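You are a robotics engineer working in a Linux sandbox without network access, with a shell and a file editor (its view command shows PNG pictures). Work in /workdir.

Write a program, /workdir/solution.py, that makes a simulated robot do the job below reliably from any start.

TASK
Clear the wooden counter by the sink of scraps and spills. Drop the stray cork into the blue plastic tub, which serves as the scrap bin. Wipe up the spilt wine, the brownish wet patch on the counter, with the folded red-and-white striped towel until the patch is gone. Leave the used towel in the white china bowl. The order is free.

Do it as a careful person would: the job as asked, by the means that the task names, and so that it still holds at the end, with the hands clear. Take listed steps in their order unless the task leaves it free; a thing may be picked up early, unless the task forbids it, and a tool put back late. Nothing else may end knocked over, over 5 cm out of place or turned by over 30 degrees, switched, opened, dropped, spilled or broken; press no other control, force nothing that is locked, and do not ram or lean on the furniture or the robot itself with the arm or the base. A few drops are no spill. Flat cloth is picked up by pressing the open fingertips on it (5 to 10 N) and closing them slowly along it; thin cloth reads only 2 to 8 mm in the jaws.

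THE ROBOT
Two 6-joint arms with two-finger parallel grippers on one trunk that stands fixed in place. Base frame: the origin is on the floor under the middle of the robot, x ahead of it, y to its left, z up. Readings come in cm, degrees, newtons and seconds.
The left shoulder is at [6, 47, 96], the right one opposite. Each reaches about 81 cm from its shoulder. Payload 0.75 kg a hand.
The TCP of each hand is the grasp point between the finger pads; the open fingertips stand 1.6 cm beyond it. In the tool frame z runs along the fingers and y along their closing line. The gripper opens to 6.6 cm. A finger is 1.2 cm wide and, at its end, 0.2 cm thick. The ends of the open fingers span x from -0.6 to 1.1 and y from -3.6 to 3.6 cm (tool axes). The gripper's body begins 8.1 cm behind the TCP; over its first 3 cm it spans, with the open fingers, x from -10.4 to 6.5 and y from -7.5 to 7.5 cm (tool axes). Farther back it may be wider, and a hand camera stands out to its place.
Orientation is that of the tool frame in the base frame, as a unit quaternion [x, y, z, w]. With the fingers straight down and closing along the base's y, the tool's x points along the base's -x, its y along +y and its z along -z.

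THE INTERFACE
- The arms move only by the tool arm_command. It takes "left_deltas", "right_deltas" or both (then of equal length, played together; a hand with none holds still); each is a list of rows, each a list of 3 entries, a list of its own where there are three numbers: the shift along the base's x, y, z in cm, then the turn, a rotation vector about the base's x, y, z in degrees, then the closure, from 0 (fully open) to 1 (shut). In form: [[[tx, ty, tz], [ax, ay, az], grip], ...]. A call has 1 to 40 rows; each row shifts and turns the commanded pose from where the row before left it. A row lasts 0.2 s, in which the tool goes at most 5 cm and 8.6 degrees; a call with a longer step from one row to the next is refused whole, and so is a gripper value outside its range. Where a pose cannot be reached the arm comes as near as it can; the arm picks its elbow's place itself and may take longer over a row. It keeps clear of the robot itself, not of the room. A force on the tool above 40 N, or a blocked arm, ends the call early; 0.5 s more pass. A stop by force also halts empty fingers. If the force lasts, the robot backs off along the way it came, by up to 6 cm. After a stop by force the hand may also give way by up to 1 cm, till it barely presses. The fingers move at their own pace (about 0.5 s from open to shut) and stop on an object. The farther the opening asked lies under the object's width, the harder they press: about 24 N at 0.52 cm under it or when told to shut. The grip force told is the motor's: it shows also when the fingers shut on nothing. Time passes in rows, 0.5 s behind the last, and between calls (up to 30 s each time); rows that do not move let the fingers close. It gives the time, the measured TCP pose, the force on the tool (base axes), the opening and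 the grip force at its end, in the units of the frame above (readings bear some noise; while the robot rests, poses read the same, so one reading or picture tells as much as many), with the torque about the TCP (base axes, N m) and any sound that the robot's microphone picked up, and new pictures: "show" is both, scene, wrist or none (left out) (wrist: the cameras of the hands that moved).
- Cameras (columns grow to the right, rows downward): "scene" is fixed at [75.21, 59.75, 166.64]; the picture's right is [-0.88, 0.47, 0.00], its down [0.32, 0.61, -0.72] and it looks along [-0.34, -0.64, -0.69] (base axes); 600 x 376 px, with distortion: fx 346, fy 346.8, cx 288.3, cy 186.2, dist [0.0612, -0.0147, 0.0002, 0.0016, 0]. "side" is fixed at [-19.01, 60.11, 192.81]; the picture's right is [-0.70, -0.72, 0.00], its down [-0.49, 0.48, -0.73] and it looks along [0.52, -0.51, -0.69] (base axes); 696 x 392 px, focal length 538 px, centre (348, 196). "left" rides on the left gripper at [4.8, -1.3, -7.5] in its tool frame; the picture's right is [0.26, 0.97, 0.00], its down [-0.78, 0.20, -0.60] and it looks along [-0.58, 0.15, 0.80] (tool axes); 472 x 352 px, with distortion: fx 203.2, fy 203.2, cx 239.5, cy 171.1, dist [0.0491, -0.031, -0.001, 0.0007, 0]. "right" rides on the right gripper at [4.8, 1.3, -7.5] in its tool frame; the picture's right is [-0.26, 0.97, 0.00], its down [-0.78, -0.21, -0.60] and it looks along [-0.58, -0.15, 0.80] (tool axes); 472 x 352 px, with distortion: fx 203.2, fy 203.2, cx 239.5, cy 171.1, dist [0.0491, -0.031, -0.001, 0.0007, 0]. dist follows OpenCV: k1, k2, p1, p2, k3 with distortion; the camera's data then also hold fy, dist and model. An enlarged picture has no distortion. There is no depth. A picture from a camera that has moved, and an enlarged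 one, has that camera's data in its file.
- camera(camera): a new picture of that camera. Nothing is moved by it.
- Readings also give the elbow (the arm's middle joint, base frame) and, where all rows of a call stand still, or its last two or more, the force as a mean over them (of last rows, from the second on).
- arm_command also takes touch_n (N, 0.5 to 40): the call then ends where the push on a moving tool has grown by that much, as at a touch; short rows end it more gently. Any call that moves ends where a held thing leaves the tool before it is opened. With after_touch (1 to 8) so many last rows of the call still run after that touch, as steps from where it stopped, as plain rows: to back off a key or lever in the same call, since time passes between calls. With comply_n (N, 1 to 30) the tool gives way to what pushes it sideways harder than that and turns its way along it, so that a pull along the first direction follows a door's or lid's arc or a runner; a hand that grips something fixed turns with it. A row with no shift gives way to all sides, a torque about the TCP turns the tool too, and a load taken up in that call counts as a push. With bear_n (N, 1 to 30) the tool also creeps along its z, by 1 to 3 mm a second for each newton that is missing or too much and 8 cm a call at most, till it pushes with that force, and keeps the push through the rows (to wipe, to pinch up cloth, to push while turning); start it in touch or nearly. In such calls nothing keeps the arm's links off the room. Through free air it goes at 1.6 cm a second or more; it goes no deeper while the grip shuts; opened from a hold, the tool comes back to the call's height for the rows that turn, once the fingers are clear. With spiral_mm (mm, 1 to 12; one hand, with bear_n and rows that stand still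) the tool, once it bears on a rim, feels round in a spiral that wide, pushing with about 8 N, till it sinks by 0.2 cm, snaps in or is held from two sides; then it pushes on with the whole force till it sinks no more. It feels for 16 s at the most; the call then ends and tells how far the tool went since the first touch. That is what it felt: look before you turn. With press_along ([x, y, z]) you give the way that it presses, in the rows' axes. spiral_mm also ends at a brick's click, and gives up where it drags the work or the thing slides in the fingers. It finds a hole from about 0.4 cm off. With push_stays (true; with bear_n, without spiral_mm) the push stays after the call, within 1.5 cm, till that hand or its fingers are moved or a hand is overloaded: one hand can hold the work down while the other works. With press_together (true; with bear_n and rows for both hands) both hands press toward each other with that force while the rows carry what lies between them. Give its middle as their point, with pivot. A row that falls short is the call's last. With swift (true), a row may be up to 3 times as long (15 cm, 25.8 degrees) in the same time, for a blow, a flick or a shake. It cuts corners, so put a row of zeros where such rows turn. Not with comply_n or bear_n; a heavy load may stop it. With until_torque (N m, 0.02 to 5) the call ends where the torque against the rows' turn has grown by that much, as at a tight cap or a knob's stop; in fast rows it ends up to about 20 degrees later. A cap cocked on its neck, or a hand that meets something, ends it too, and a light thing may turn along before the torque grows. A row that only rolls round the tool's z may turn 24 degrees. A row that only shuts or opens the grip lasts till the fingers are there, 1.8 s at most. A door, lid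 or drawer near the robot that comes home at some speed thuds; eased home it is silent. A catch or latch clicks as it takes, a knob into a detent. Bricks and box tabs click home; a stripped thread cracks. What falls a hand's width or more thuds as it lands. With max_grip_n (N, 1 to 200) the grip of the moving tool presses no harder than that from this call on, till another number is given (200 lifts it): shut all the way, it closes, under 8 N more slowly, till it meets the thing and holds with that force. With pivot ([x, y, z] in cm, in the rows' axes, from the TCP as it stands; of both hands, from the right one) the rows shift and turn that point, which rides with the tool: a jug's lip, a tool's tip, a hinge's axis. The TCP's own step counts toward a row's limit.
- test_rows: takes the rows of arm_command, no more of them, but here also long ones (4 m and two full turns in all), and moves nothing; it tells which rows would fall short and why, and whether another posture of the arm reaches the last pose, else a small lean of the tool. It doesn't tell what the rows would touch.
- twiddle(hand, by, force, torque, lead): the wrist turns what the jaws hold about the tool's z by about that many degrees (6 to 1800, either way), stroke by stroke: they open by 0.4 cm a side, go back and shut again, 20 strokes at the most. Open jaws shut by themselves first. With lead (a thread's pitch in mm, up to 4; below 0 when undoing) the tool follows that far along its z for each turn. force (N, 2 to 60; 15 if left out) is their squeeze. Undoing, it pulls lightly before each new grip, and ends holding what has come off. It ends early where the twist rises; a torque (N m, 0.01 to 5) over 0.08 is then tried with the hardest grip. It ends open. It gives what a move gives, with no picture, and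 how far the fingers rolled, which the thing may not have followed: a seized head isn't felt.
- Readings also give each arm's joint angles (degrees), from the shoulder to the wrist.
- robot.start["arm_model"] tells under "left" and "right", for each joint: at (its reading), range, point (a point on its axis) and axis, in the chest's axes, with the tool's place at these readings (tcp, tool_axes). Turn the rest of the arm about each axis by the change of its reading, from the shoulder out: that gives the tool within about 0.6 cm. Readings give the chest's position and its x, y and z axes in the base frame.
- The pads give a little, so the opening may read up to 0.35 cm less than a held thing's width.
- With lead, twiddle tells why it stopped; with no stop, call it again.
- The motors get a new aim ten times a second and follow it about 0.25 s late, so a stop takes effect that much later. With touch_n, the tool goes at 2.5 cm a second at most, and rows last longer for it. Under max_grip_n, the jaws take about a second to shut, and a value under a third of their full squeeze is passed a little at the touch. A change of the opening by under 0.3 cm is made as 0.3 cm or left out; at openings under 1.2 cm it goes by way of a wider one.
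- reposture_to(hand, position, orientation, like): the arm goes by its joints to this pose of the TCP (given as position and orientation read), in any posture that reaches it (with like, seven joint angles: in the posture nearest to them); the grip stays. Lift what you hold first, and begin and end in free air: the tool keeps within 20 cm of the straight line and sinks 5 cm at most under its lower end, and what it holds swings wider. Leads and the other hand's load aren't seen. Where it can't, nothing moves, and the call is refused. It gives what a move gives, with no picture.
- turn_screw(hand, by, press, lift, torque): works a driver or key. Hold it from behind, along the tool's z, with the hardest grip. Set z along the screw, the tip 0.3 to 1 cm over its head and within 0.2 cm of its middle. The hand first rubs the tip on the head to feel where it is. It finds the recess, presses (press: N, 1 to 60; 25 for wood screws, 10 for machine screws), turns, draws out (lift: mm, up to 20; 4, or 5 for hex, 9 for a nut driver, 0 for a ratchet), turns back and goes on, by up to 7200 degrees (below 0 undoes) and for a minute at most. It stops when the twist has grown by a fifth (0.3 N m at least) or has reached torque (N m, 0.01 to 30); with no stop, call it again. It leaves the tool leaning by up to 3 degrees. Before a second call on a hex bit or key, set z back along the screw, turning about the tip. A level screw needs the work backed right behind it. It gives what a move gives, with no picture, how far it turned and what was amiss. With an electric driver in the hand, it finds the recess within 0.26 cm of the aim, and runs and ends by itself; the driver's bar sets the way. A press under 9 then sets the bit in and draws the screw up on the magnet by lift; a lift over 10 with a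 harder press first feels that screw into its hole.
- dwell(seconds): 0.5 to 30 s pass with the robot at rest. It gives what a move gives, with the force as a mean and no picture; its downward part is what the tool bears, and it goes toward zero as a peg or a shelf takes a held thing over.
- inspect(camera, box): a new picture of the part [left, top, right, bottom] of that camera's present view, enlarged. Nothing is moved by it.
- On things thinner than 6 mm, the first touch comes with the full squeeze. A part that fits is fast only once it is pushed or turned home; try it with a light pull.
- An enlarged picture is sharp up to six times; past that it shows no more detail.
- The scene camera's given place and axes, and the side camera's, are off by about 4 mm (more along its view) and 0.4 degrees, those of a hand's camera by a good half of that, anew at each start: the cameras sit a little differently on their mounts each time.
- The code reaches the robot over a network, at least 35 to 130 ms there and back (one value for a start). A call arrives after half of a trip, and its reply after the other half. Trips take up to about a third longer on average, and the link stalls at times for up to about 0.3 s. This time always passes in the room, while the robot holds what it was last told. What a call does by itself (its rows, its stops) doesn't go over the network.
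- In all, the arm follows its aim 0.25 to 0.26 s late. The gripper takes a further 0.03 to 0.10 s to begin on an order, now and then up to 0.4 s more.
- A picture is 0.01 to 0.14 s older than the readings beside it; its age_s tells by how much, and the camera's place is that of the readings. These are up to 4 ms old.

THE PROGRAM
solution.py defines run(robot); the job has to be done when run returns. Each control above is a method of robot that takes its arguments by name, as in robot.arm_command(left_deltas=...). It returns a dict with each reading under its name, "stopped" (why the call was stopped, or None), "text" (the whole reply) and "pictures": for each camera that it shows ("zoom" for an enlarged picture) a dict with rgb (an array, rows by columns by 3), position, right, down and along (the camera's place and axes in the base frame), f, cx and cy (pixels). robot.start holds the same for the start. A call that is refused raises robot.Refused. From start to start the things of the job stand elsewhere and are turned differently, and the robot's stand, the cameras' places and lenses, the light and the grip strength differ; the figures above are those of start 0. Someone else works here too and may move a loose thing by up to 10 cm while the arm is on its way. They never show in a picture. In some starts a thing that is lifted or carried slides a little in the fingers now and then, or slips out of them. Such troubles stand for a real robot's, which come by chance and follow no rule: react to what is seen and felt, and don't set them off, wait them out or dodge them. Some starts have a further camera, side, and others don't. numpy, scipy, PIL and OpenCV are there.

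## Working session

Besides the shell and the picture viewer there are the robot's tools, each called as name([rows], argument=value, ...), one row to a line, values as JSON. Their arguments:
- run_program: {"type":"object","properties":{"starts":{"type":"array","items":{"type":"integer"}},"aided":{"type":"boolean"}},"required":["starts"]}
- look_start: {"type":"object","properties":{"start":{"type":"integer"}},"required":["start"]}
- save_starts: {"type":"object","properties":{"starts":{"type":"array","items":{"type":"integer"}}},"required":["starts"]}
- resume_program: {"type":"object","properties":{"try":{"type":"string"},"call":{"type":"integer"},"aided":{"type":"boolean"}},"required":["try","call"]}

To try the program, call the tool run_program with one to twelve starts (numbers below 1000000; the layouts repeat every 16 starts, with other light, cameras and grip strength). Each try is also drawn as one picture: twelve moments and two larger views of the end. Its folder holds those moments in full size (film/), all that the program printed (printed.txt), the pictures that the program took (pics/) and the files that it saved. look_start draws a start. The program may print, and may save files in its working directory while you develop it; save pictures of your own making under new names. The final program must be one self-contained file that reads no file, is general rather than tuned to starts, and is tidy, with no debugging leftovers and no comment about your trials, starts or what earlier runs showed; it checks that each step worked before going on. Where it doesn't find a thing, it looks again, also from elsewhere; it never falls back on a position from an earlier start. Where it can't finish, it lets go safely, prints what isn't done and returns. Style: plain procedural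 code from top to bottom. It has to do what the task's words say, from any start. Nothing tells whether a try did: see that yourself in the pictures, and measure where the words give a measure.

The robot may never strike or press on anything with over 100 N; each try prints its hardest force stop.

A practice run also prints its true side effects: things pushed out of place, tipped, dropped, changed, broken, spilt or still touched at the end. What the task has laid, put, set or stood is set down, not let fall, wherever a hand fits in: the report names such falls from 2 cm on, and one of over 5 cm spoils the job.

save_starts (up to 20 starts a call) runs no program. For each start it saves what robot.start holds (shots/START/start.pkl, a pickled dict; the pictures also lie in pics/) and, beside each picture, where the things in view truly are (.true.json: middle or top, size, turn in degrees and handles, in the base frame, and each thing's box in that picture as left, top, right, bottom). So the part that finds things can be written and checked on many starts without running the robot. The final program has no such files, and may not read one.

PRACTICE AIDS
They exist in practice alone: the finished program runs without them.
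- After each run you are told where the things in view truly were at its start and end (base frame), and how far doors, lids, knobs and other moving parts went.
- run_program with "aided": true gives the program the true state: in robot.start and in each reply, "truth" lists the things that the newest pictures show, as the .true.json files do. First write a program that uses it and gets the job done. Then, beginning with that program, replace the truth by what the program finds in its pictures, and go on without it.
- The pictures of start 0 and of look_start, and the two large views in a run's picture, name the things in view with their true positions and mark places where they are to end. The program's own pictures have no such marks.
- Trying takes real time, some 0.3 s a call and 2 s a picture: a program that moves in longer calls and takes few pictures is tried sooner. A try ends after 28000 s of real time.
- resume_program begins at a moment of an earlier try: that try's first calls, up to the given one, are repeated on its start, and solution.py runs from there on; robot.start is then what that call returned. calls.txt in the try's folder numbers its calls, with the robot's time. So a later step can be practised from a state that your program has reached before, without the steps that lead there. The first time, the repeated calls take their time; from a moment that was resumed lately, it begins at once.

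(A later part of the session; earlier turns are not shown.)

run_program(starts=[0,9,11,18,20,7], aided=true)

```text
start 0: the program ran to its end; ended at 163 s after 125 calls; force stops 0; side effects: white bowl was pushed out of place; clean towel was laid on the spill, not wiped over it; picture: runs/020_start0/film.png
truly, at the start (base frame, cm): cork middle [55.1, 32.9, 91.3], turned -58.0 degrees; food tub middle [74.5, 21.7, 94.0], turned -111.0 degrees; folded tea towel middle [40.7, 1.2, 90.8], turned -33.0 degrees; china bowl middle [43.7, -25.0, 94.3], turned -90.0 degrees; bagged parcel middle [65.1, -38.3, 98.0], turned -90.0 degrees
truly, at the end (base frame, cm): cork middle [55.1, 32.9, 91.3], turned -58.0 degrees; food tub middle [74.5, 21.7, 94.0], turned -111.0 degrees; folded tea towel middle [37.6, -24.2, 95.7], turned -51.0 degrees; china bowl middle [40.2, -25.4, 94.3], turned -16.0 degrees

start 9: the program ran to its end; ended at 163 s after 126 calls; force stops 1, the hardest at 49 N; side effects: none; picture: runs/020_start9/film.png
truly, at the start (base frame, cm): cork middle [51.3, 18.2, 91.3], turned 65.0 degrees; food tub middle [66.2, 20.3, 94.0], turned -26.0 degrees; folded tea towel middle [40.2, -14.4, 90.8], turned 90.0 degrees; china bowl middle [40.0, -38.5, 94.3], turned -90.0 degrees
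truly, at the end (base frame, cm): cork middle [51.3, 18.2, 91.3], turned 65.0 degrees; food tub middle [66.2, 20.3, 94.0], turned -26.0 degrees; folded tea towel middle [40.1, -39.4, 96.5], turned 125.0 degrees; china bowl middle [40.4, -38.5, 94.3], turned -92.0 degrees

start 11: the program ran to its end; ended at 154 s after 125 calls; force stops 0; side effects: none; picture: runs/020_start11/film.png
truly, at the start (base frame, cm): cork middle [33.7, 8.9, 91.3], turned 117.0 degrees; food tub middle [66.3, 19.9, 94.0], turned 5.0 degrees; folded tea towel middle [39.5, -10.6, 90.8], turned 139.0 degrees; china bowl middle [40.0, -36.9, 94.3], turned -90.0 degrees
truly, at the end (base frame, cm): cork middle [33.7, 8.9, 91.3], turned 117.0 degrees; food tub middle [66.3, 19.9, 94.0], turned 5.0 degrees; folded tea towel middle [40.4, -37.5, 95.2], turned 147.0 degrees; china bowl middle [39.4, -37.2, 94.3], turned -97.0 degrees

start 18: the program ran to its end; ended at 159 s after 124 calls; force stops 0; side effects: clean towel was laid on the spill, not wiped over it; picture: runs/020_start18/film.png
truly, at the start (base frame, cm): cork middle [48.6, 29.1, 91.3], turned 110.0 degrees; food tub middle [74.4, 20.4, 94.0], turned 1.0 degrees; folded tea towel middle [37.1, 0.9, 90.8], turned -90.0 degrees; china bowl middle [42.5, -25.0, 94.3], turned -90.0 degrees; bagged parcel middle [63.9, -38.3, 98.0], turned -90.0 degrees
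truly, at the end (base frame, cm): cork middle [48.6, 29.1, 91.3], turned 110.0 degrees; food tub middle [74.4, 20.4, 94.0], turned 1.0 degrees; folded tea towel middle [43.7, -24.6, 95.7], turned -61.0 degrees; china bowl middle [43.1, -24.9, 94.3], turned -102.0 degrees

start 20: the program ran to its end; ended at 138 s after 108 calls; force stops 0; side effects: clean towel was laid on the spill, not wiped over it; picture: runs/020_start20/film.png
truly, at the start (base frame, cm): cork middle [40.5, 18.3, 91.3], turned 179.0 degrees; food tub middle [70.6, 11.2, 94.0], turned 149.0 degrees; folded tea towel middle [39.3, -7.7, 90.8], turned -95.0 degrees; china bowl middle [41.2, -35.0, 94.3], turned -90.0 degrees
truly, at the end (base frame, cm): cork middle [40.5, 18.3, 91.3], turned 179.0 degrees; food tub middle [70.6, 11.2, 94.0], turned 149.0 degrees; folded tea towel middle [37.9, -33.9, 96.2], turned -76.0 degrees; china bowl middle [41.4, -35.0, 94.3], turned -85.0 degrees

start 7: the program ran to its end; ended at 169 s after 141 calls; force stops 0; side effects: none; picture: runs/020_start7/film.png
truly, at the start (base frame, cm): cork middle [36.1, 20.1, 91.3], turned -48.0 degrees; food tub middle [69.8, 15.5, 94.0], turned 75.0 degrees; folded tea towel middle [38.5, -13.1, 90.8], turned 65.0 degrees; china bowl middle [40.0, -35.8, 94.3], turned -90.0 degrees
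truly, at the end (base frame, cm): cork middle [36.1, 20.1, 91.3], turned -48.0 degrees; food tub middle [69.8, 15.5, 94.0], turned 75.0 degrees; folded tea towel middle [37.4, -31.5, 96.3], turned 103.0 degrees; china bowl middle [38.6, -34.4, 94.3], turned -116.0 degrees
```

```bash
cd /workdir && cat dev/see.py
```

```text
import cv2
import numpy as np
from scipy import ndimage
from scipy.spatial.transform import Rotation

# Lengths are in cm, angles in degrees, places in the base frame. An area is (x0, x1, y0, y1).
TOP = 90.0
FRONT = 29.5
COUNTER = (26.0, 82.0, -54.0, 44.0)
BACK = (56.0, 86.0, -2.0, 36.0)
BOWL_SIDE = (23.0, 60.0, -52.0, 16.0)
SINK_SIDE = (27.0, 72.0, -16.0, 42.0)
CORK_HEIGHT = 2.6
TUB = ((0.0, 4.3), (8.0, 5.4))
BOWL_RADIUS, BOWL_HEIGHT = 9.4, 8.5
TOWEL_SIDE, TOWEL_THICK = 16.1, 1.7
SHOULDER = {"left": np.array([6.0, 47.0, 96.0]), "right": np.array([6.0, -47.0, 96.0])}
PARK = {"left": np.array([15.0, 27.0, 113.0]), "right": np.array([15.0, -27.0, 113.0])}
DOWN = Rotation.from_quat([0, 1, 0, 0])
UP = np.array([0.0, 0.0, 1.0])
TIP = 1.6
CAMERA_OUT = 165.0

now = {}
closure = {"left": 0.0, "right": 0.0}
np.set_printoptions(precision=1, suppress=True, linewidth=200)  #DBG
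def log(*a): print(f"{now.get('t', 0):6.1f}", *a, file=open("log.txt", "a"))  #DBG
def tw(): return [(t["centre"], t["yaw"], t["foot_top_z"]) for t in now.get("truth", []) if "towel" in t["name"]]  #DBG


# ---------------------------------------------------------------- pictures

def project(pic, points):
    """Pixel coordinates of points in the base frame."""
    d = np.asarray(points, float) - pic["position"]
    depth = np.maximum(d @ pic["along"], 1e-3)
    x = np.clip(d @ pic["right"] / depth, -1.8, 1.8)
    y = np.clip(d @ pic["down"] / depth, -1.4, 1.4)
    if pic.get("dist") is not None:
        k1, k2, p1, p2, k3 = pic["dist"]
        r2 = np.minimum(x * x + y * y, 2.5)
        gain = 1 + k1 * r2 + k2 * r2 ** 2 + k3 * r2 ** 3
        x, y = (x * gain + 2 * p1 * x * y + p2 * (r2 + 2 * x * x),
                y * gain + p1 * (r2 + 2 * y * y) + 2 * p2 * x * y)
    return np.stack([pic["cx"] + pic["f"] * x - 0.5, pic["cy"] + pic.get("fy", pic["f"]) * y - 0.5], -1)


def top_view(pic, z, area, cell):
    """The picture laid onto the level plane z: its red, green and blue, and each cell's (x, y). Unseen cells are 0."""
    xy = np.stack(np.meshgrid(np.arange(area[0], area[1], cell), np.arange(area[2], area[3], cell), indexing="ij"), -1)
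    uv = project(pic, np.dstack([xy, np.full(xy.shape[:2], z)])).astype(np.float32)
    smooth = cv2.GaussianBlur(pic["rgb"].astype(np.float32), (0, 0), 0.8) + 1
    view = cv2.remap(smooth, uv[..., 0], uv[..., 1], cv2.INTER_LINEAR)
    height, width = smooth.shape[:2]
    view[(uv[..., 0] < 0) | (uv[..., 1] < 0) | (uv[..., 0] > width - 1) | (uv[..., 1] > height - 1)] = 0
    return view[..., 0], view[..., 1], view[..., 2], xy


def around(place, reach):
    return place[0] - reach, place[0] + reach, place[1] - reach, place[1] + reach


def disc(radius):
    n = int(np.ceil(radius))
    return (np.hypot(*np.mgrid[-n:n + 1, -n:n + 1]) <= radius).astype(np.uint8)


def disc_mean(image, radius):
    kernel = disc(radius).astype(np.float32)
    return cv2.filter2D(image.astype(np.float32), -1, kernel / kernel.sum(), borderType=cv2.BORDER_REPLICATE)


def ring(image, radius, count):
    """The image's values at count points on a circle round every cell."""
    return np.stack([ndimage.shift(image, (radius * np.cos(a), radius * np.sin(a)), order=0, mode="nearest")
                     for a in np.linspace(0, 2 * np.pi, count, endpoint=False)])


def largest(mask):
    labels, count = ndimage.label(mask)
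    return labels == 1 + np.argmax(np.bincount(labels.ravel())[1:]) if count else labels > 0


def is_red(r, g, b):
    return (r - g > 0.45 * r + 4) & (g - b < 0.2 * (r - b))


def is_wood(r, g, b):
    return (g - b > 0.25 * (r - b)) & (g - b < 0.88 * (r - b)) & (r - b > 0.1 * r + 4)


def is_blue(r, g, b):
    return b - r > 0.17 * (b + r) + 3


def fit_outline(pic, score, shape, place, free_height=False):
    """Shift an upright round thing until its outline gathers the most score; gives the middle of its foot."""
    turn = np.linspace(0, 2 * np.pi, 28, endpoint=False)
    model = np.concatenate([np.c_[r * np.cos(turn), r * np.sin(turn), np.full(len(turn), z)] for z, r in shape])
    score = score.astype(np.float32)

    def gathered(p):
        hull = cv2.convexHull(np.round(project(pic, model + p) * 16).astype(np.int32))
        mask = cv2.fillConvexPoly(np.zeros(score.shape, np.uint8), hull, 255, cv2.LINE_AA, 4)
        return float(np.vdot(score, mask.astype(np.float32)))

    place = np.array(place, float)
    sight = place - pic["position"]
    ways = [np.array([1.0, 0, 0]), np.array([0, 1.0, 0])] + ([sight / np.linalg.norm(sight)] if free_height else [])
    best = gathered(place)
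    for step in (0.8, 0.4, 0.2, 0.1):
        for _ in range(8):
            value, trial = max(((gathered(p), p) for p in (place + s * step * w for w in ways for s in (1, -1))),
                               key=lambda pair: pair[0])
            if value <= best:
                break
            best, place = value, trial
    return place


# ---------------------------------------------------------------- finding things

def find_towel(pic, area=COUNTER, z=TOP + TOWEL_THICK / 2):
    """The striped towel: its middle, its two lengths, its outline and its cells, all as (x, y) at the height z."""
    cell = 0.15
    r, g, b, xy = top_view(pic, z, area, cell)
    red = cv2.morphologyEx(is_red(r, g, b).astype(np.uint8), cv2.MORPH_OPEN, disc(2))
    near = largest(cv2.dilate(red, disc(2.0 / cell)))
    if (red * near).sum() * cell ** 2 < 12:
        return None
    pink = (g - b < 0.27 * (r - b)) & (r - g > 0.2 * r + 4)
    cloth = cv2.morphologyEx((pink & near).astype(np.uint8), cv2.MORPH_OPEN, np.ones((2, 2), np.uint8)) > 0
    outline = cv2.convexHull(xy[cloth].astype(np.float32))[:, 0]
    middle, size, turn = cv2.minAreaRect(outline)
    return {"middle": np.array(middle), "size": np.sort(size), "outline": outline, "cells": xy[cloth],
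            "turn": (turn + 45) % 90 - 45}


def find_tub(pic, area=COUNTER, held=None):
    """The middle of the blue tub's foot. From a hand, which hides what lies behind `held`, its height is fitted too."""
    cell = 0.3
    r, g, b, xy = top_view(pic, TOP + 4.5, area, cell)
    blue = largest(cv2.morphologyEx(is_blue(r, g, b).astype(np.uint8), cv2.MORPH_OPEN, disc(0.6 / cell)))
    if blue.sum() * cell ** 2 < 40:
        return None
    r, g, b = cv2.split(cv2.GaussianBlur(pic["rgb"].astype(np.float32), (0, 0), 1.0))
    score = np.where(is_blue(r, g, b), 1.0, np.where(r - b > 0.2 * (r + b) + 3, -1.0, -0.1))
    if held is not None:
        scale = pic["f"] / np.linalg.norm(held - pic["position"])
        cv2.circle(score, [int(v) for v in project(pic, held)], int(2.2 * scale), 0.0, -1)
    return fit_outline(pic, score, TUB, [*xy[blue].mean(0), TOP], held is not None)


def find_bowl(pic, area=COUNTER):
    """The middle (x, y) of the white bowl's rim: a circle that is paler inside than outside nearly all round."""
    cell = 0.25
    r, g, b, xy = top_view(pic, TOP + BOWL_HEIGHT, area, cell)
    pale = cv2.GaussianBlur(np.log(np.minimum(np.minimum(r, g), b) + 8), (0, 0), 1)
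    step = ring(pale, (BOWL_RADIUS - 0.7) / cell, 36) - ring(pale, (BOWL_RADIUS + 0.9) / cell, 36)
    step[ring(r, (BOWL_RADIUS + 1.3) / cell, 36) == 0] = 0
    score = cv2.GaussianBlur(np.clip(step, -0.2, 0.6).mean(0), (0, 0), 1.5)
    best = np.unravel_index(np.argmax(score), score.shape)
    return xy[best] if score[best] > 0.28 else None


def find_cork(pic, area=COUNTER, least=0.2):
    """The middle (x, y) of the cork's top: the cork-sized spot that is most strongly more tan than the wood round it."""
    cell = 0.15
    r, g, b, xy = top_view(pic, TOP + CORK_HEIGHT - 0.2, area, cell)
    wood = is_wood(r, g, b)
    if wood.sum() * cell ** 2 < 20:
        return None
    tan = np.log(np.maximum(r - b, 0) + 10)
    usual = np.median(tan[wood])
    spot = disc_mean(np.where(wood & (r - b > 0.3 * r), tan, usual - 0.3), 1.15 / cell)
    ground = np.sort(ring(disc_mean(np.where(wood, tan, usual), 0.6 / cell), 2.7 / cell, 12), axis=0)[-5:-1].mean(0)
    score = spot - np.maximum(ground, usual - 0.1)
    score[(xy[..., 0] < FRONT - 1) | (disc_mean(is_red(r, g, b), 1.8 / cell) > 0.1)] = 0
    score[ring(disc_mean(wood, 0.6 / cell), 2.7 / cell, 12).mean(0) < 0.35] = 0
    best = np.unravel_index(np.argmax(score), score.shape)
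    peaks = np.argwhere((score == ndimage.maximum_filter(score, int(4 / cell))) & (score > 0.02))  #DBG
    find_cork.all = sorted(((score[tuple(p)], xy[tuple(p)]) for p in peaks), key=lambda pair: -pair[0])[:3]  #DBG
    log("cork", [(round(float(a), 2), q.round(1).tolist()) for a, q in find_cork.all])  #DBG
    return xy[best] if score[best] > least else None


def wetness(pic, area):
    """How much more olive than the wood round it each cell of the counter is, and each cell's (x, y)."""
    cell = 0.2
    r, g, b, xy = top_view(pic, TOP, area, cell)
    r, g, b = (cv2.GaussianBlur(c, (0, 0), 1.3) for c in (r, g, b))
    wood = cv2.erode((is_wood(r, g, b) & (xy[..., 0] > FRONT)).astype(np.uint8), disc(2)) > 0
    if not wood.any():
        return np.zeros(wood.shape), xy
    olive = np.log((g + 3) / (b + 3))
    coarse = np.where(wood, olive, np.median(olive[wood]))[::5, ::5]
    ground = cv2.resize(ndimage.median_filter(coarse, 21, mode="reflect"), olive.shape[::-1])
    return np.where(wood, olive - ground, 0), xy


def find_patch(pic, area=COUNTER):
    """The wet patch: its cells (x, y) and how strongly it stands out."""
    wet, xy = wetness(pic, area)
    level = disc_mean(np.minimum(wet, 0.5), 15)
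    best = np.unravel_index(np.argmax(level), level.shape)
    labels = ndimage.label(cv2.morphologyEx((wet > level[best] / 2).astype(np.uint8), cv2.MORPH_OPEN, disc(3)))[0]
    if level[best] < 0.12 or not labels[best]:
        return None
    return {"cells": xy[labels == labels[best]], "level": level[best]}


def find_front(pic, area):
    """The x at which the wood ends towards the robot."""
    cell = 0.1
    r, g, b, xy = top_view(pic, TOP, area, cell)
    wood = np.where(is_red(r, g, b) | (r == 0), np.nan, np.clip((r - g) / (r + g + 10), 0, 0.2))
    wood = wood[:, np.isfinite(wood).all(0)]
    if wood.shape[1] * cell < 5:
        return None
    rise = ndimage.gaussian_filter1d(wood.mean(1), 0.3 / cell, order=1)
    return xy[np.argmax(rise), 0, 0]
```

```bash
cd /workdir && cat dev/act.py && cat dev/r1.py && cat dev/r2.py
```

```text
# ---------------------------------------------------------------- moving

def place_of(hand):
    return np.array(now[hand + "_position"], float)


def turn_of(hand):
    return Rotation.from_quat(now[hand + "_orientation"])


def outward(hand, place):
    """The level unit vector from the hand's shoulder to a place."""
    way = np.array([place[0], place[1], SHOULDER[hand][2]]) - SHOULDER[hand]
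    return way / np.linalg.norm(way)


def reaching(hand, place, least=0.0, roll=0.0):
    """Fingers down, but leaning outward by at least so much, and enough to keep the elbow bent."""
    way = outward(hand, place)
    for lean in range(int(least), 71):
        fingers = way * np.sin(np.radians(lean)) - UP * np.cos(np.radians(lean))
        if np.linalg.norm(place - 20 * fingers - SHOULDER[hand]) <= 53:
            break
    heading = np.degrees(np.arctan2(way[1], way[0]))
    return (Rotation.from_euler("ZY", [heading, -lean], degrees=True) * DOWN
            * Rotation.from_euler("z", roll, degrees=True))


def send(robot, hand, steps, **options):
    """Play (shift, turn) steps with the hand's present closure; False where the robot stopped them."""
    rows = [[[float(v) for v in shift], [float(v) for v in turn], closure[hand]] for shift, turn in steps]
    for first in range(0, len(rows), 40):
        now.update(robot.arm_command(**{hand + "_deltas": rows[first:first + 40]}, **options))
        if now["stopped"]:
            log("STOP", hand, now["t"], place_of(hand), now["stopped"][:150])  #DBG
            return False
    return True


def holds(hand):
    return now[hand + "_width"] > 0.6


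def rest(count):
    return [(np.zeros(3), np.zeros(3))] * count


def steps_to(hand, place, turn, stride):
    shift = np.asarray(place, float) - place_of(hand)
    spin = (turn * turn_of(hand).inv()).as_rotvec(degrees=True)
    count = int(max(np.linalg.norm(shift) / stride, np.linalg.norm(spin) / 8)) + 1
    return [(shift / count, spin / count)] * count


def move(robot, hand, place, turn=None, stride=3.0, within=None):
    """Go straight to a pose. The soft joints leave the hand off it, so with `within` the rest is made up as read."""
    turn = turn or turn_of(hand)
    steps = steps_to(hand, place, turn, stride)
    if within is None:
        return send(robot, hand, steps)
    if not send(robot, hand, steps[:max(1, len(steps) * 3 // 4)]):
        return False
    for _ in range(4):
        if np.linalg.norm(place - place_of(hand)) <= within:
            break
        if not send(robot, hand, steps_to(hand, place, turn, min(stride, 1.5))):
            return False
    return True


def rise(robot, hand, z):
    if place_of(hand)[2] < z - 1:
        move(robot, hand, [*place_of(hand)[:2], z], stride=2.0, within=1.5)


def grip(robot, hand, *closures):
    """Go through these closures; gives the opening."""
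    rows = [[[0, 0, 0], [0, 0, 0], value] for value in closures]
    closure[hand] = closures[-1]
    now.update(robot.arm_command(**{hand + "_deltas": rows}))
    return now[hand + "_width"]


def touch(robot, hand, way=-UP, force=3, rows=10):
    """Creep along a way until the hand bears on something lightly, and stays there."""
    for _ in range(8):
        before = place_of(hand)
        if not send(robot, hand, rest(rows), bear_n=force, press_along=[float(v) for v in way]):
            return False
        log("touch", hand, place_of(hand), now[hand + "_ft_force"])  #DBG
        if (place_of(hand) - before) @ way < 0.15 and np.dot(now[hand + "_ft_force"], way) < 0:
            return True
        rows = 6
    return False


def travel(robot, hand, place, turn, within=None):
    """Move in free air; a long roll of the wrist goes by way of its middle, as the joint cannot turn full circle."""
    rolls = [(reaching(hand, p).inv() * t).as_euler("xyz", degrees=True)[2]
             for p, t in ((place_of(hand), turn_of(hand)), (place, turn))]
    rolls = [roll + 360 if roll < -150 else roll for roll in rolls]
    if abs(rolls[0] - rolls[1]) > 100:
        middle = (place_of(hand) + place) / 2
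        middle[2] = max(place_of(hand)[2], place[2])
        move(robot, hand, middle, reaching(hand, middle, 10, np.mean(rolls)), 4.0)
    return move(robot, hand, place, turn, 4.0, within)


def park(robot, hand):
    """Take the hand up and back over the robot's own stand, out of the cameras' way."""
    if np.linalg.norm(place_of(hand) - PARK[hand]) > 5:
        rise(robot, hand, TOP + 17)
        travel(robot, hand, PARK[hand], reaching(hand, PARK[hand]))


# ---------------------------------------------------------------- looking

def wrist(robot, hand):
    return robot.camera(camera=hand)["pictures"][hand]


def enlarged(robot, camera, area, height=4.0):
    """An enlarged picture of an area of the counter from a fixed camera, or None where it is out of view."""
    pic = robot.start["pictures"][camera]
    corners = project(pic, [[x, y, z] for x in area[:2] for y in area[2:] for z in (TOP, TOP + height)])
    low, high = (np.clip(c, 0, pic["rgb"].shape[1::-1]).astype(int) for c in (corners.min(0), corners.max(0) + 1))
    if (high - low).min() < 20:
        return None
    return robot.inspect(camera=camera, box=[int(v) for v in (*low, *high)])["pictures"]["zoom"]


def fixed_cameras(robot):
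    return [name for name in ("scene", "side") if name in robot.start["pictures"]]


def glance(robot, finder, area, height=4.0):
    """What the finder makes of the area in the first fixed camera that shows it."""
    for camera in fixed_cameras(robot):
        pic = enlarged(robot, camera, area, height)
        found = None if pic is None else finder(pic, area)
        if found is not None:
            return found
    return None


def search(robot, finder, area, height=4.0):
    """Look for a thing with the fixed cameras, in its likely area first; then with each hand from over the counter."""
    for where in (area, COUNTER):
        found = glance(robot, finder, where, height)
        if found is not None:
            return found
    for hand, y in (("left", 28), ("left", 6), ("right", -8), ("right", -30)):
        spot = np.array([40.0, y, TOP + 27])
        travel(robot, hand, spot, reaching(hand, spot))
        found = finder(wrist(robot, hand), area)
        park(robot, hand)
        if found is not None:
            return found
    return None


# ---------------------------------------------------------------- the cork

def pick_cork(robot, cork):
    """Steer the left hand onto the cork by its own camera, and lift it; True where it holds it."""
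    hand = "left"
    grip(robot, hand, 0.0)
    turn = reaching(hand, np.array([*cork, TOP + 2.5]), 22, CAMERA_OUT)
    travel(robot, hand, np.array([*cork, TOP + 16]), turn)
    for height, reach in ((11.0, 12.0), (6.5, 5.0), (None, 4.0)):
        seen = find_cork(wrist(robot, hand), around(cork, reach), 0.15)
        if seen is None:
            return False
        cork = seen
        turn = reaching(hand, np.array([*cork, TOP + 2.5]), 22, CAMERA_OUT)
        log("aim", cork, place_of(hand))  #DBG
        if height:
            move(robot, hand, np.array([*cork, TOP + height]), turn, 2.0, 0.5)
    if not move(robot, hand, np.array([*cork, TOP + 3.6]), turn, 1.5, 0.4):
        return False
    touch(robot, hand, rows=6)
    wrist(robot, hand)  #DBG
    log("shut", grip(robot, hand, 0.2, 0.4, 0.55, 0.7, 1.0, 1.0), place_of(hand))  #DBG
    rise(robot, hand, TOP + 8)
    return holds(hand)


def cork_in_tub(pic, tub):
    """Whether a tan spot of about a cork's size lies within the blue of the tub."""
    r, g, b = cv2.split(cv2.GaussianBlur(pic["rgb"].astype(np.float32), (0, 0), 1.0))
    blue = is_blue(r, g, b).astype(np.uint8)
    if blue.sum() < 200:
        return False
    inside = cv2.fillConvexPoly(np.zeros_like(blue), cv2.convexHull(cv2.findNonZero(blue)), 1)
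    tan = largest((cv2.erode(inside, disc(5)) > 0) & is_wood(r, g, b) & (r - b > 0.3 * r + 5))
    scale = pic["f"] / np.linalg.norm(tub + 2 * UP - pic["position"])
    log("in tub", tan.sum() / scale ** 2)  #DBG
    return tan.sum() / scale ** 2 > 1.5


def over_tub(tub, back, height):
    """A pose of the left hand so far short of the tub's middle and so high over its rim."""
    place = tub - back * outward("left", tub) + (TUB[1][0] + height) * UP
    return place, reaching("left", place, 40, CAMERA_OUT)


def drop_cork(robot, tub):
    """Carry the cork to the tub, aim by the hand's camera, let go just over the rim and look in."""
    hand = "left"
    rise(robot, hand, TOP + 13)
    travel(robot, hand, *over_tub(tub, 12, 6), within=1.0)
    seen = find_tub(wrist(robot, hand), around(tub, 18), place_of(hand))
    log("tub", tub, seen, place_of(hand), now["left_width"])  #DBG
    if seen is None:
        return False
    tub = np.array([seen[0], seen[1], np.clip(seen[2], TOP - 0.5, TOP + 2)])
    if holds(hand):
        move(robot, hand, *over_tub(tub, 1.5, 5), 2.0, 1.0)
        move(robot, hand, *over_tub(tub, 1.0, 3.2), 1.0, 0.8)
        log("release", place_of(hand), now["left_width"])  #DBG
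    grip(robot, hand, 0.4, 0.2, 0.0, 0.0)
    move(robot, hand, *over_tub(tub, 2.5, 6.5), 2.0, 1.5)
    inside = cork_in_tub(wrist(robot, hand), tub)
    move(robot, hand, *over_tub(tub, 16, 10))
    return inside


def bin_cork(robot):
    for _ in range(6):
        cork = search(robot, find_cork, SINK_SIDE)
        tub = search(robot, find_tub, BACK, 9)
        if cork is None or tub is None:
            return False
        done = pick_cork(robot, cork) and drop_cork(robot, tub)
        grip(robot, "left", 0.0)
        park(robot, "left")
        if done:
            return True
    return False


# ---------------------------------------------------------------- sliding the towel

def on_tip(hand, spot, z):
    """The pose that has the fingertips at (x, y) and the TCP at the height z."""
    turn = reaching(hand, np.array([*spot, TOP + 3]), 25 if hand == "left" else 0)
    return np.array([*(spot - TIP * turn.apply(UP)[:2]), z]), turn


def has_moved(robot, towel):
    """Whether what shows of the towel lies outside the outline that it had."""
    seen = glance(robot, find_towel, around(towel["middle"], 22))
    if seen is None:
        return False
    beyond = [cv2.pointPolygonTest(towel["outline"], (float(x), float(y)), True) < -1.5 for x, y in seen["cells"][::20]]
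    return np.mean(beyond) > 0.1


def slide(robot, hand, towel, route):
    """Press the shut fingertips on the towel's middle and draw it along the route; False where that broke off."""
    closure[hand] = 1.0
    travel(robot, hand, *on_tip(hand, towel["middle"], TOP + 15))
    move(robot, hand, *on_tip(hand, towel["middle"], TOP + 5), 2.5, 0.6)
    going = touch(robot, hand, force=7, rows=6) and not has_moved(robot, towel)
    if going:
        start = place_of(hand)[:2] + TIP * turn_of(hand).apply(UP)[:2]
        route = np.array(route) + start - towel["middle"]
        for spot in [*route, route[-1]]:
            steps = steps_to(hand, *on_tip(hand, spot, place_of(hand)[2]), 0.45)
            going = going and send(robot, hand, steps, bear_n=7, press_along=[0, 0, -1])
            log("drag", spot, place_of(hand), now[hand + "_ft_force"], tw())  #DBG
    send(robot, hand, [(UP, np.zeros(3))] * 4)
    park(robot, hand)
    return going


def locate_towel(robot):
    towel = search(robot, find_towel, BOWL_SIDE)
    if towel is not None:
        towel = glance(robot, find_towel, around(towel["middle"], 16)) or towel
    log("towel", towel and (towel["middle"], towel["size"], towel["turn"]), tw())  #DBG
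    return towel


def free_y(bowl):
    """Where along the counter the towel lies clear of the bowl, and both hands reach it."""
    return -4.0 if bowl is None else float(np.clip(bowl[1] + 22, -4, 8))


# ---------------------------------------------------------------- the wine

def clear_of_tub(spot, towel, tub):
    """The spot, shifted until the towel would lie there without touching the tub."""
    spot = np.array(spot, float)
    while tub is not None and cv2.pointPolygonTest((towel["outline"] - towel["middle"] + spot).astype(np.float32),
                                                   (tub[0], tub[1]), True) > -TUB[1][1]:
        spot += 0.5 * (spot - tub[:2]) / np.linalg.norm(spot - tub[:2])
    return spot


def still_wet(robot, patch):
    """The cells of the patch that are wet as before."""
    area = around(patch["cells"].mean(0), 13)
    wet, xy = glance(robot, wetness, area)
    outline = cv2.convexHull(patch["cells"].astype(np.float32))
    left = xy[cv2.morphologyEx((wet > 0.45 * patch["level"]).astype(np.uint8), cv2.MORPH_OPEN, disc(2)) > 0]
    return np.array([p for p in left if cv2.pointPolygonTest(outline, (p[0], p[1]), True) > -1.0])


def wipe_patch(robot):
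    patch = search(robot, find_patch, SINK_SIDE)
    if patch is None:
        return False
    wet = patch["cells"]
    for _ in range(6):
        towel = locate_towel(robot)
        if towel is None:
            return False
        tub = search(robot, find_tub, BACK, 9)
        lay_by = np.array([FRONT + 10, free_y(search(robot, find_bowl, BOWL_SIDE, 9))])
        if np.linalg.norm(towel["middle"] - SHOULDER["left"][:2]) > 65:
            slide(robot, "right", towel, [lay_by + [0, 2]])
            continue
        middle = (wet.min(0) + wet.max(0)) / 2
        turns = np.radians(np.arange(180, 630, 60))
        rub = [clear_of_tub(middle + 2.5 * np.array([np.cos(a), np.sin(a)]), towel, tub) for a in turns]
        gate = [middle[0] - 9, middle[1] - 4]
        slide(robot, "left", towel, [gate, *rub, gate, lay_by])
        wet = still_wet(robot, patch)
        log("wet left", len(wet) * 0.04)  #DBG
        if len(wet) == 0:
            return True
    return False


# ---------------------------------------------------------------- the towel into the bowl

def seen_front(robot, y):
    """Where the fixed camera shows the counter's front near y."""
    front = glance(robot, find_front, (FRONT - 4, FRONT + 4, y - 24, y + 24))
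    return FRONT if front is None else front


def stand_out(robot, towel, front):
    """Slide the towel until enough of it stands out over the counter's front; gives the y at which to take it.

    What stands out may droop, so it is reckoned from the towel's rear end and its depth while it lay flat."""
    outline = towel["outline"]
    depth = np.ptp(outline[:, 0])
    middle = towel["middle"] - [outline[:, 0].max(), 0]
    lead = outline[outline[:, 0] < outline[:, 0].min() + 1.0, 1] - towel["middle"][1]
    wanted = min(3.6 + 0.17 * max(depth - TOWEL_SIDE, 0), depth / 3.5)
    for _ in range(4):
        rear = towel["outline"][:, 0].max()
        missing = wanted - (front - (rear - depth))
        log("stand out", front, rear, depth, wanted, missing)  #DBG
        if abs(missing) < 0.6:
            return towel["middle"][1] + np.clip(0, lead.min(), lead.max())
        towel["middle"][0] = rear + middle[0] + 0.5
        if not slide(robot, "right", towel, [towel["middle"] - [missing + 0.4 * np.sign(missing), 0]]):
            return None
        towel = locate_towel(robot)
        if towel is None:
            return None
    return None


def edge_pose(x, y, z):
    """The pose of the right hand that points across the counter's front, one finger over the other, by its tips."""
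    turn = Rotation.from_euler("zy", [90, -65], degrees=True) * DOWN
    return np.array([x, y, z]) - TIP * turn.apply(UP), turn


def tips(hand):
    return place_of(hand) + TIP * turn_of(hand).apply(UP)


def take_towel(robot, y):
    """Feel for the towel's top and the counter's front, then take the overhanging part by its faces."""
    hand = "right"
    closure[hand] = 1.0
    travel(robot, hand, *edge_pose(FRONT + 2, y, TOP + 10))
    wrist(robot, hand)  #DBG
    move(robot, hand, *edge_pose(FRONT + 4, y, TOP + 4.2), 2.0, 0.6)
    if not touch(robot, hand):
        return False
    top = tips(hand)[2]
    move(robot, hand, *edge_pose(FRONT + 3, y, top + 4), 2.0, 1.0)
    move(robot, hand, *edge_pose(FRONT - 8, y - 12, top + 3))
    move(robot, hand, *edge_pose(FRONT - 3.5, y - 12, top - 3.8), 2.0, 0.6)
    if not touch(robot, hand, np.array([1.0, 0, 0]), 7, 12):
        return False
    front = tips(hand)[0]
    log("felt", top, front)  #DBG
    move(robot, hand, *edge_pose(front - 8, y - 11, top - 3))
    closure[hand] = 0.0
    move(robot, hand, *edge_pose(front - 8, y, top - 2), 2.0, 0.5)
    wrist(robot, hand)  #DBG
    move(robot, hand, *edge_pose(front - 0.7, y, top - 2), 1.0, 0.4)
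    wrist(robot, hand)  #DBG
    move(robot, hand, *edge_pose(front - 0.7, y, top - 0.7), 1.0, 0.4)
    width = grip(robot, hand, 0.2, 0.4, 0.6, 0.8, 1.0, 1.0)
    log("grip", width, tips(hand), tw())  #DBG
    wrist(robot, hand)  #DBG
    move(robot, hand, *edge_pose(front + 2, y, top + 7), 1.5)
    return holds(hand)


def hanging(place):
    return np.array(place), reaching("right", np.array(place), 0, -90)


def lay_in_bowl(robot, bowl):
    hand = "right"
    way = outward(hand, bowl)
    middle = np.array([*bowl, TOP])
    y = place_of(hand)[1]
    move(robot, hand, np.array([FRONT + 7, y, TOP + 18]), Rotation.from_euler("zy", [90, -25], degrees=True) * DOWN, 2.0)
    move(robot, hand, *hanging([bowl[0], (y + bowl[1]) / 2 + 6, TOP + 30]), 2.0)
    move(robot, hand, *hanging(middle + 30 * UP), 2.0, 0.8)
    log("over bowl", place_of(hand), now["right_width"], tw())  #DBG
    for camera in fixed_cameras(robot): enlarged(robot, camera, around(bowl, 10), 30)  #DBG
    for out, height in ((0, 20), (-3, 13), (-3, 8)):
        move(robot, hand, *hanging(middle + out * way + height * UP), 1.0, 0.8)
        log("lower", place_of(hand), now["right_width"], tw())  #DBG
        enlarged(robot, "scene", around(bowl, 12), 15)  #DBG
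    grip(robot, hand, 0.6, 0.45, 0.3, 0.3)
    park(robot, hand)
    log("laid", tw(), bowl)  #DBG
    for camera in fixed_cameras(robot): enlarged(robot, camera, around(bowl, 14), 9)  #DBG


def stow_towel(robot):
    for _ in range(6):
        bowl = search(robot, find_bowl, BOWL_SIDE, 9)
        towel = locate_towel(robot)
        if towel is None or bowl is None:
            return False
        front = seen_front(robot, towel["middle"][1])
        lay_by = np.array([FRONT + 10.5, free_y(bowl)])
        if towel["outline"][:, 0].min() < front - 1.5 or np.linalg.norm(towel["middle"] - lay_by) > 6:
            slide(robot, "right", towel, [lay_by])
            continue
        y = stand_out(robot, towel, front)
        if y is not None and take_towel(robot, y):
            lay_in_bowl(robot, bowl + [FRONT - front, 0])
        return


def run(robot):
    now.update(robot.start)
    park(robot, "left"); park(robot, "right")
    bowl = search(robot, find_bowl, BOWL_SIDE, 9); towel = locate_towel(robot)
    slide(robot, "right", towel, [[36.5, free_y(bowl)]])
    stow_towel(robot)


def bw(): return [(t["centre"][:2], t["yaw"], t["tilt"]) for t in now.get("truth", []) if "bowl" in t["name"]]


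def lay_in_bowl(robot, bowl):
    hand = "right"
    y = place_of(hand)[1]
    move(robot, hand, np.array([FRONT + 7, y, TOP + 18]), Rotation.from_euler("zy", [90, -25], degrees=True) * DOWN, 2.0)
    move(robot, hand, *hanging([bowl[0], (y + bowl[1]) / 2 + 6, TOP + 30]), 2.0)
    P = {"L60": [(-1, 26, 55), (-1, 20, 55), (-4, 16, 55), (-5, 12.5, 55)],
         "ham45": [(4, 30, 0), (4, 23, 0), (-2, 20, 20), (-5, 15, 40), (-5, 12, 45)],
         "hamC": [(4, 30, 0), (4, 23, 0), (-3, 20, 0), (-6, 16, 0), (-4, 12.5, 0), (-0.5, 11, 0)],
         "rim": [(10, 30, 0), (10, 22, 0), (3, 18, 15), (-3, 14, 30), (-5, 12, 35)],
         "far": [(6, 30, 0), (6, 22.5, 0), (1, 19, 0), (-3, 15, 0), (-4, 12, 0)]}
    first = True
    for name, path in P.items():
        way = outward(hand, bowl); middle = np.array([*bowl, TOP]); o = ""
        for k, (out, height, lean) in enumerate(path):
            p = middle + out * way + height * UP
            move(robot, hand, p, reaching(hand, p, lean, -90), 1.2 if k else 2.5, 1.2)
            if first: wrist(robot, hand); first = False
            if k: o += f" [{place_of(hand)[2]-90:.0f} F{now['right_ft_force'][2]:.0f} c{tw()[0][0][2]-90:.1f}]" if tw() else " ?"
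        for camera in fixed_cameras(robot)[:1]: now["truth"] = robot.inspect(camera=camera, box=box(robot, bowl))["truth"]
        log("P", name, o, bw(), tw(), now["right_width"])
        if name != "far":
            move(robot, hand, *hanging(middle + 30 * UP), 2.0)
            bowl = np.array(bw()[0][0]) if np.linalg.norm(np.array(bw()[0][0]) - bowl) > 1.5 else bowl
    grip(robot, hand, 0.6, 0.45, 0.3, 0.3)
    park(robot, hand)
    now["truth"] = robot.inspect(camera="scene", box=box(robot, bowl))["truth"]; log("P laid", tw(), bw())


def box(robot, bowl):
    pic = robot.start["pictures"]["scene"]; a = around(bowl, 12)
    corners = project(pic, [[x, y, z] for x in a[:2] for y in a[2:] for z in (TOP, TOP + 14)])
    low, high = (np.clip(c, 0, pic["rgb"].shape[1::-1]).astype(int) for c in (corners.min(0), corners.max(0) + 1))
    return [int(v) for v in (*low, *high)]


def run(robot):
    now.update(robot.start)
    park(robot, "left"); park(robot, "right")
    stow_towel(robot)
```

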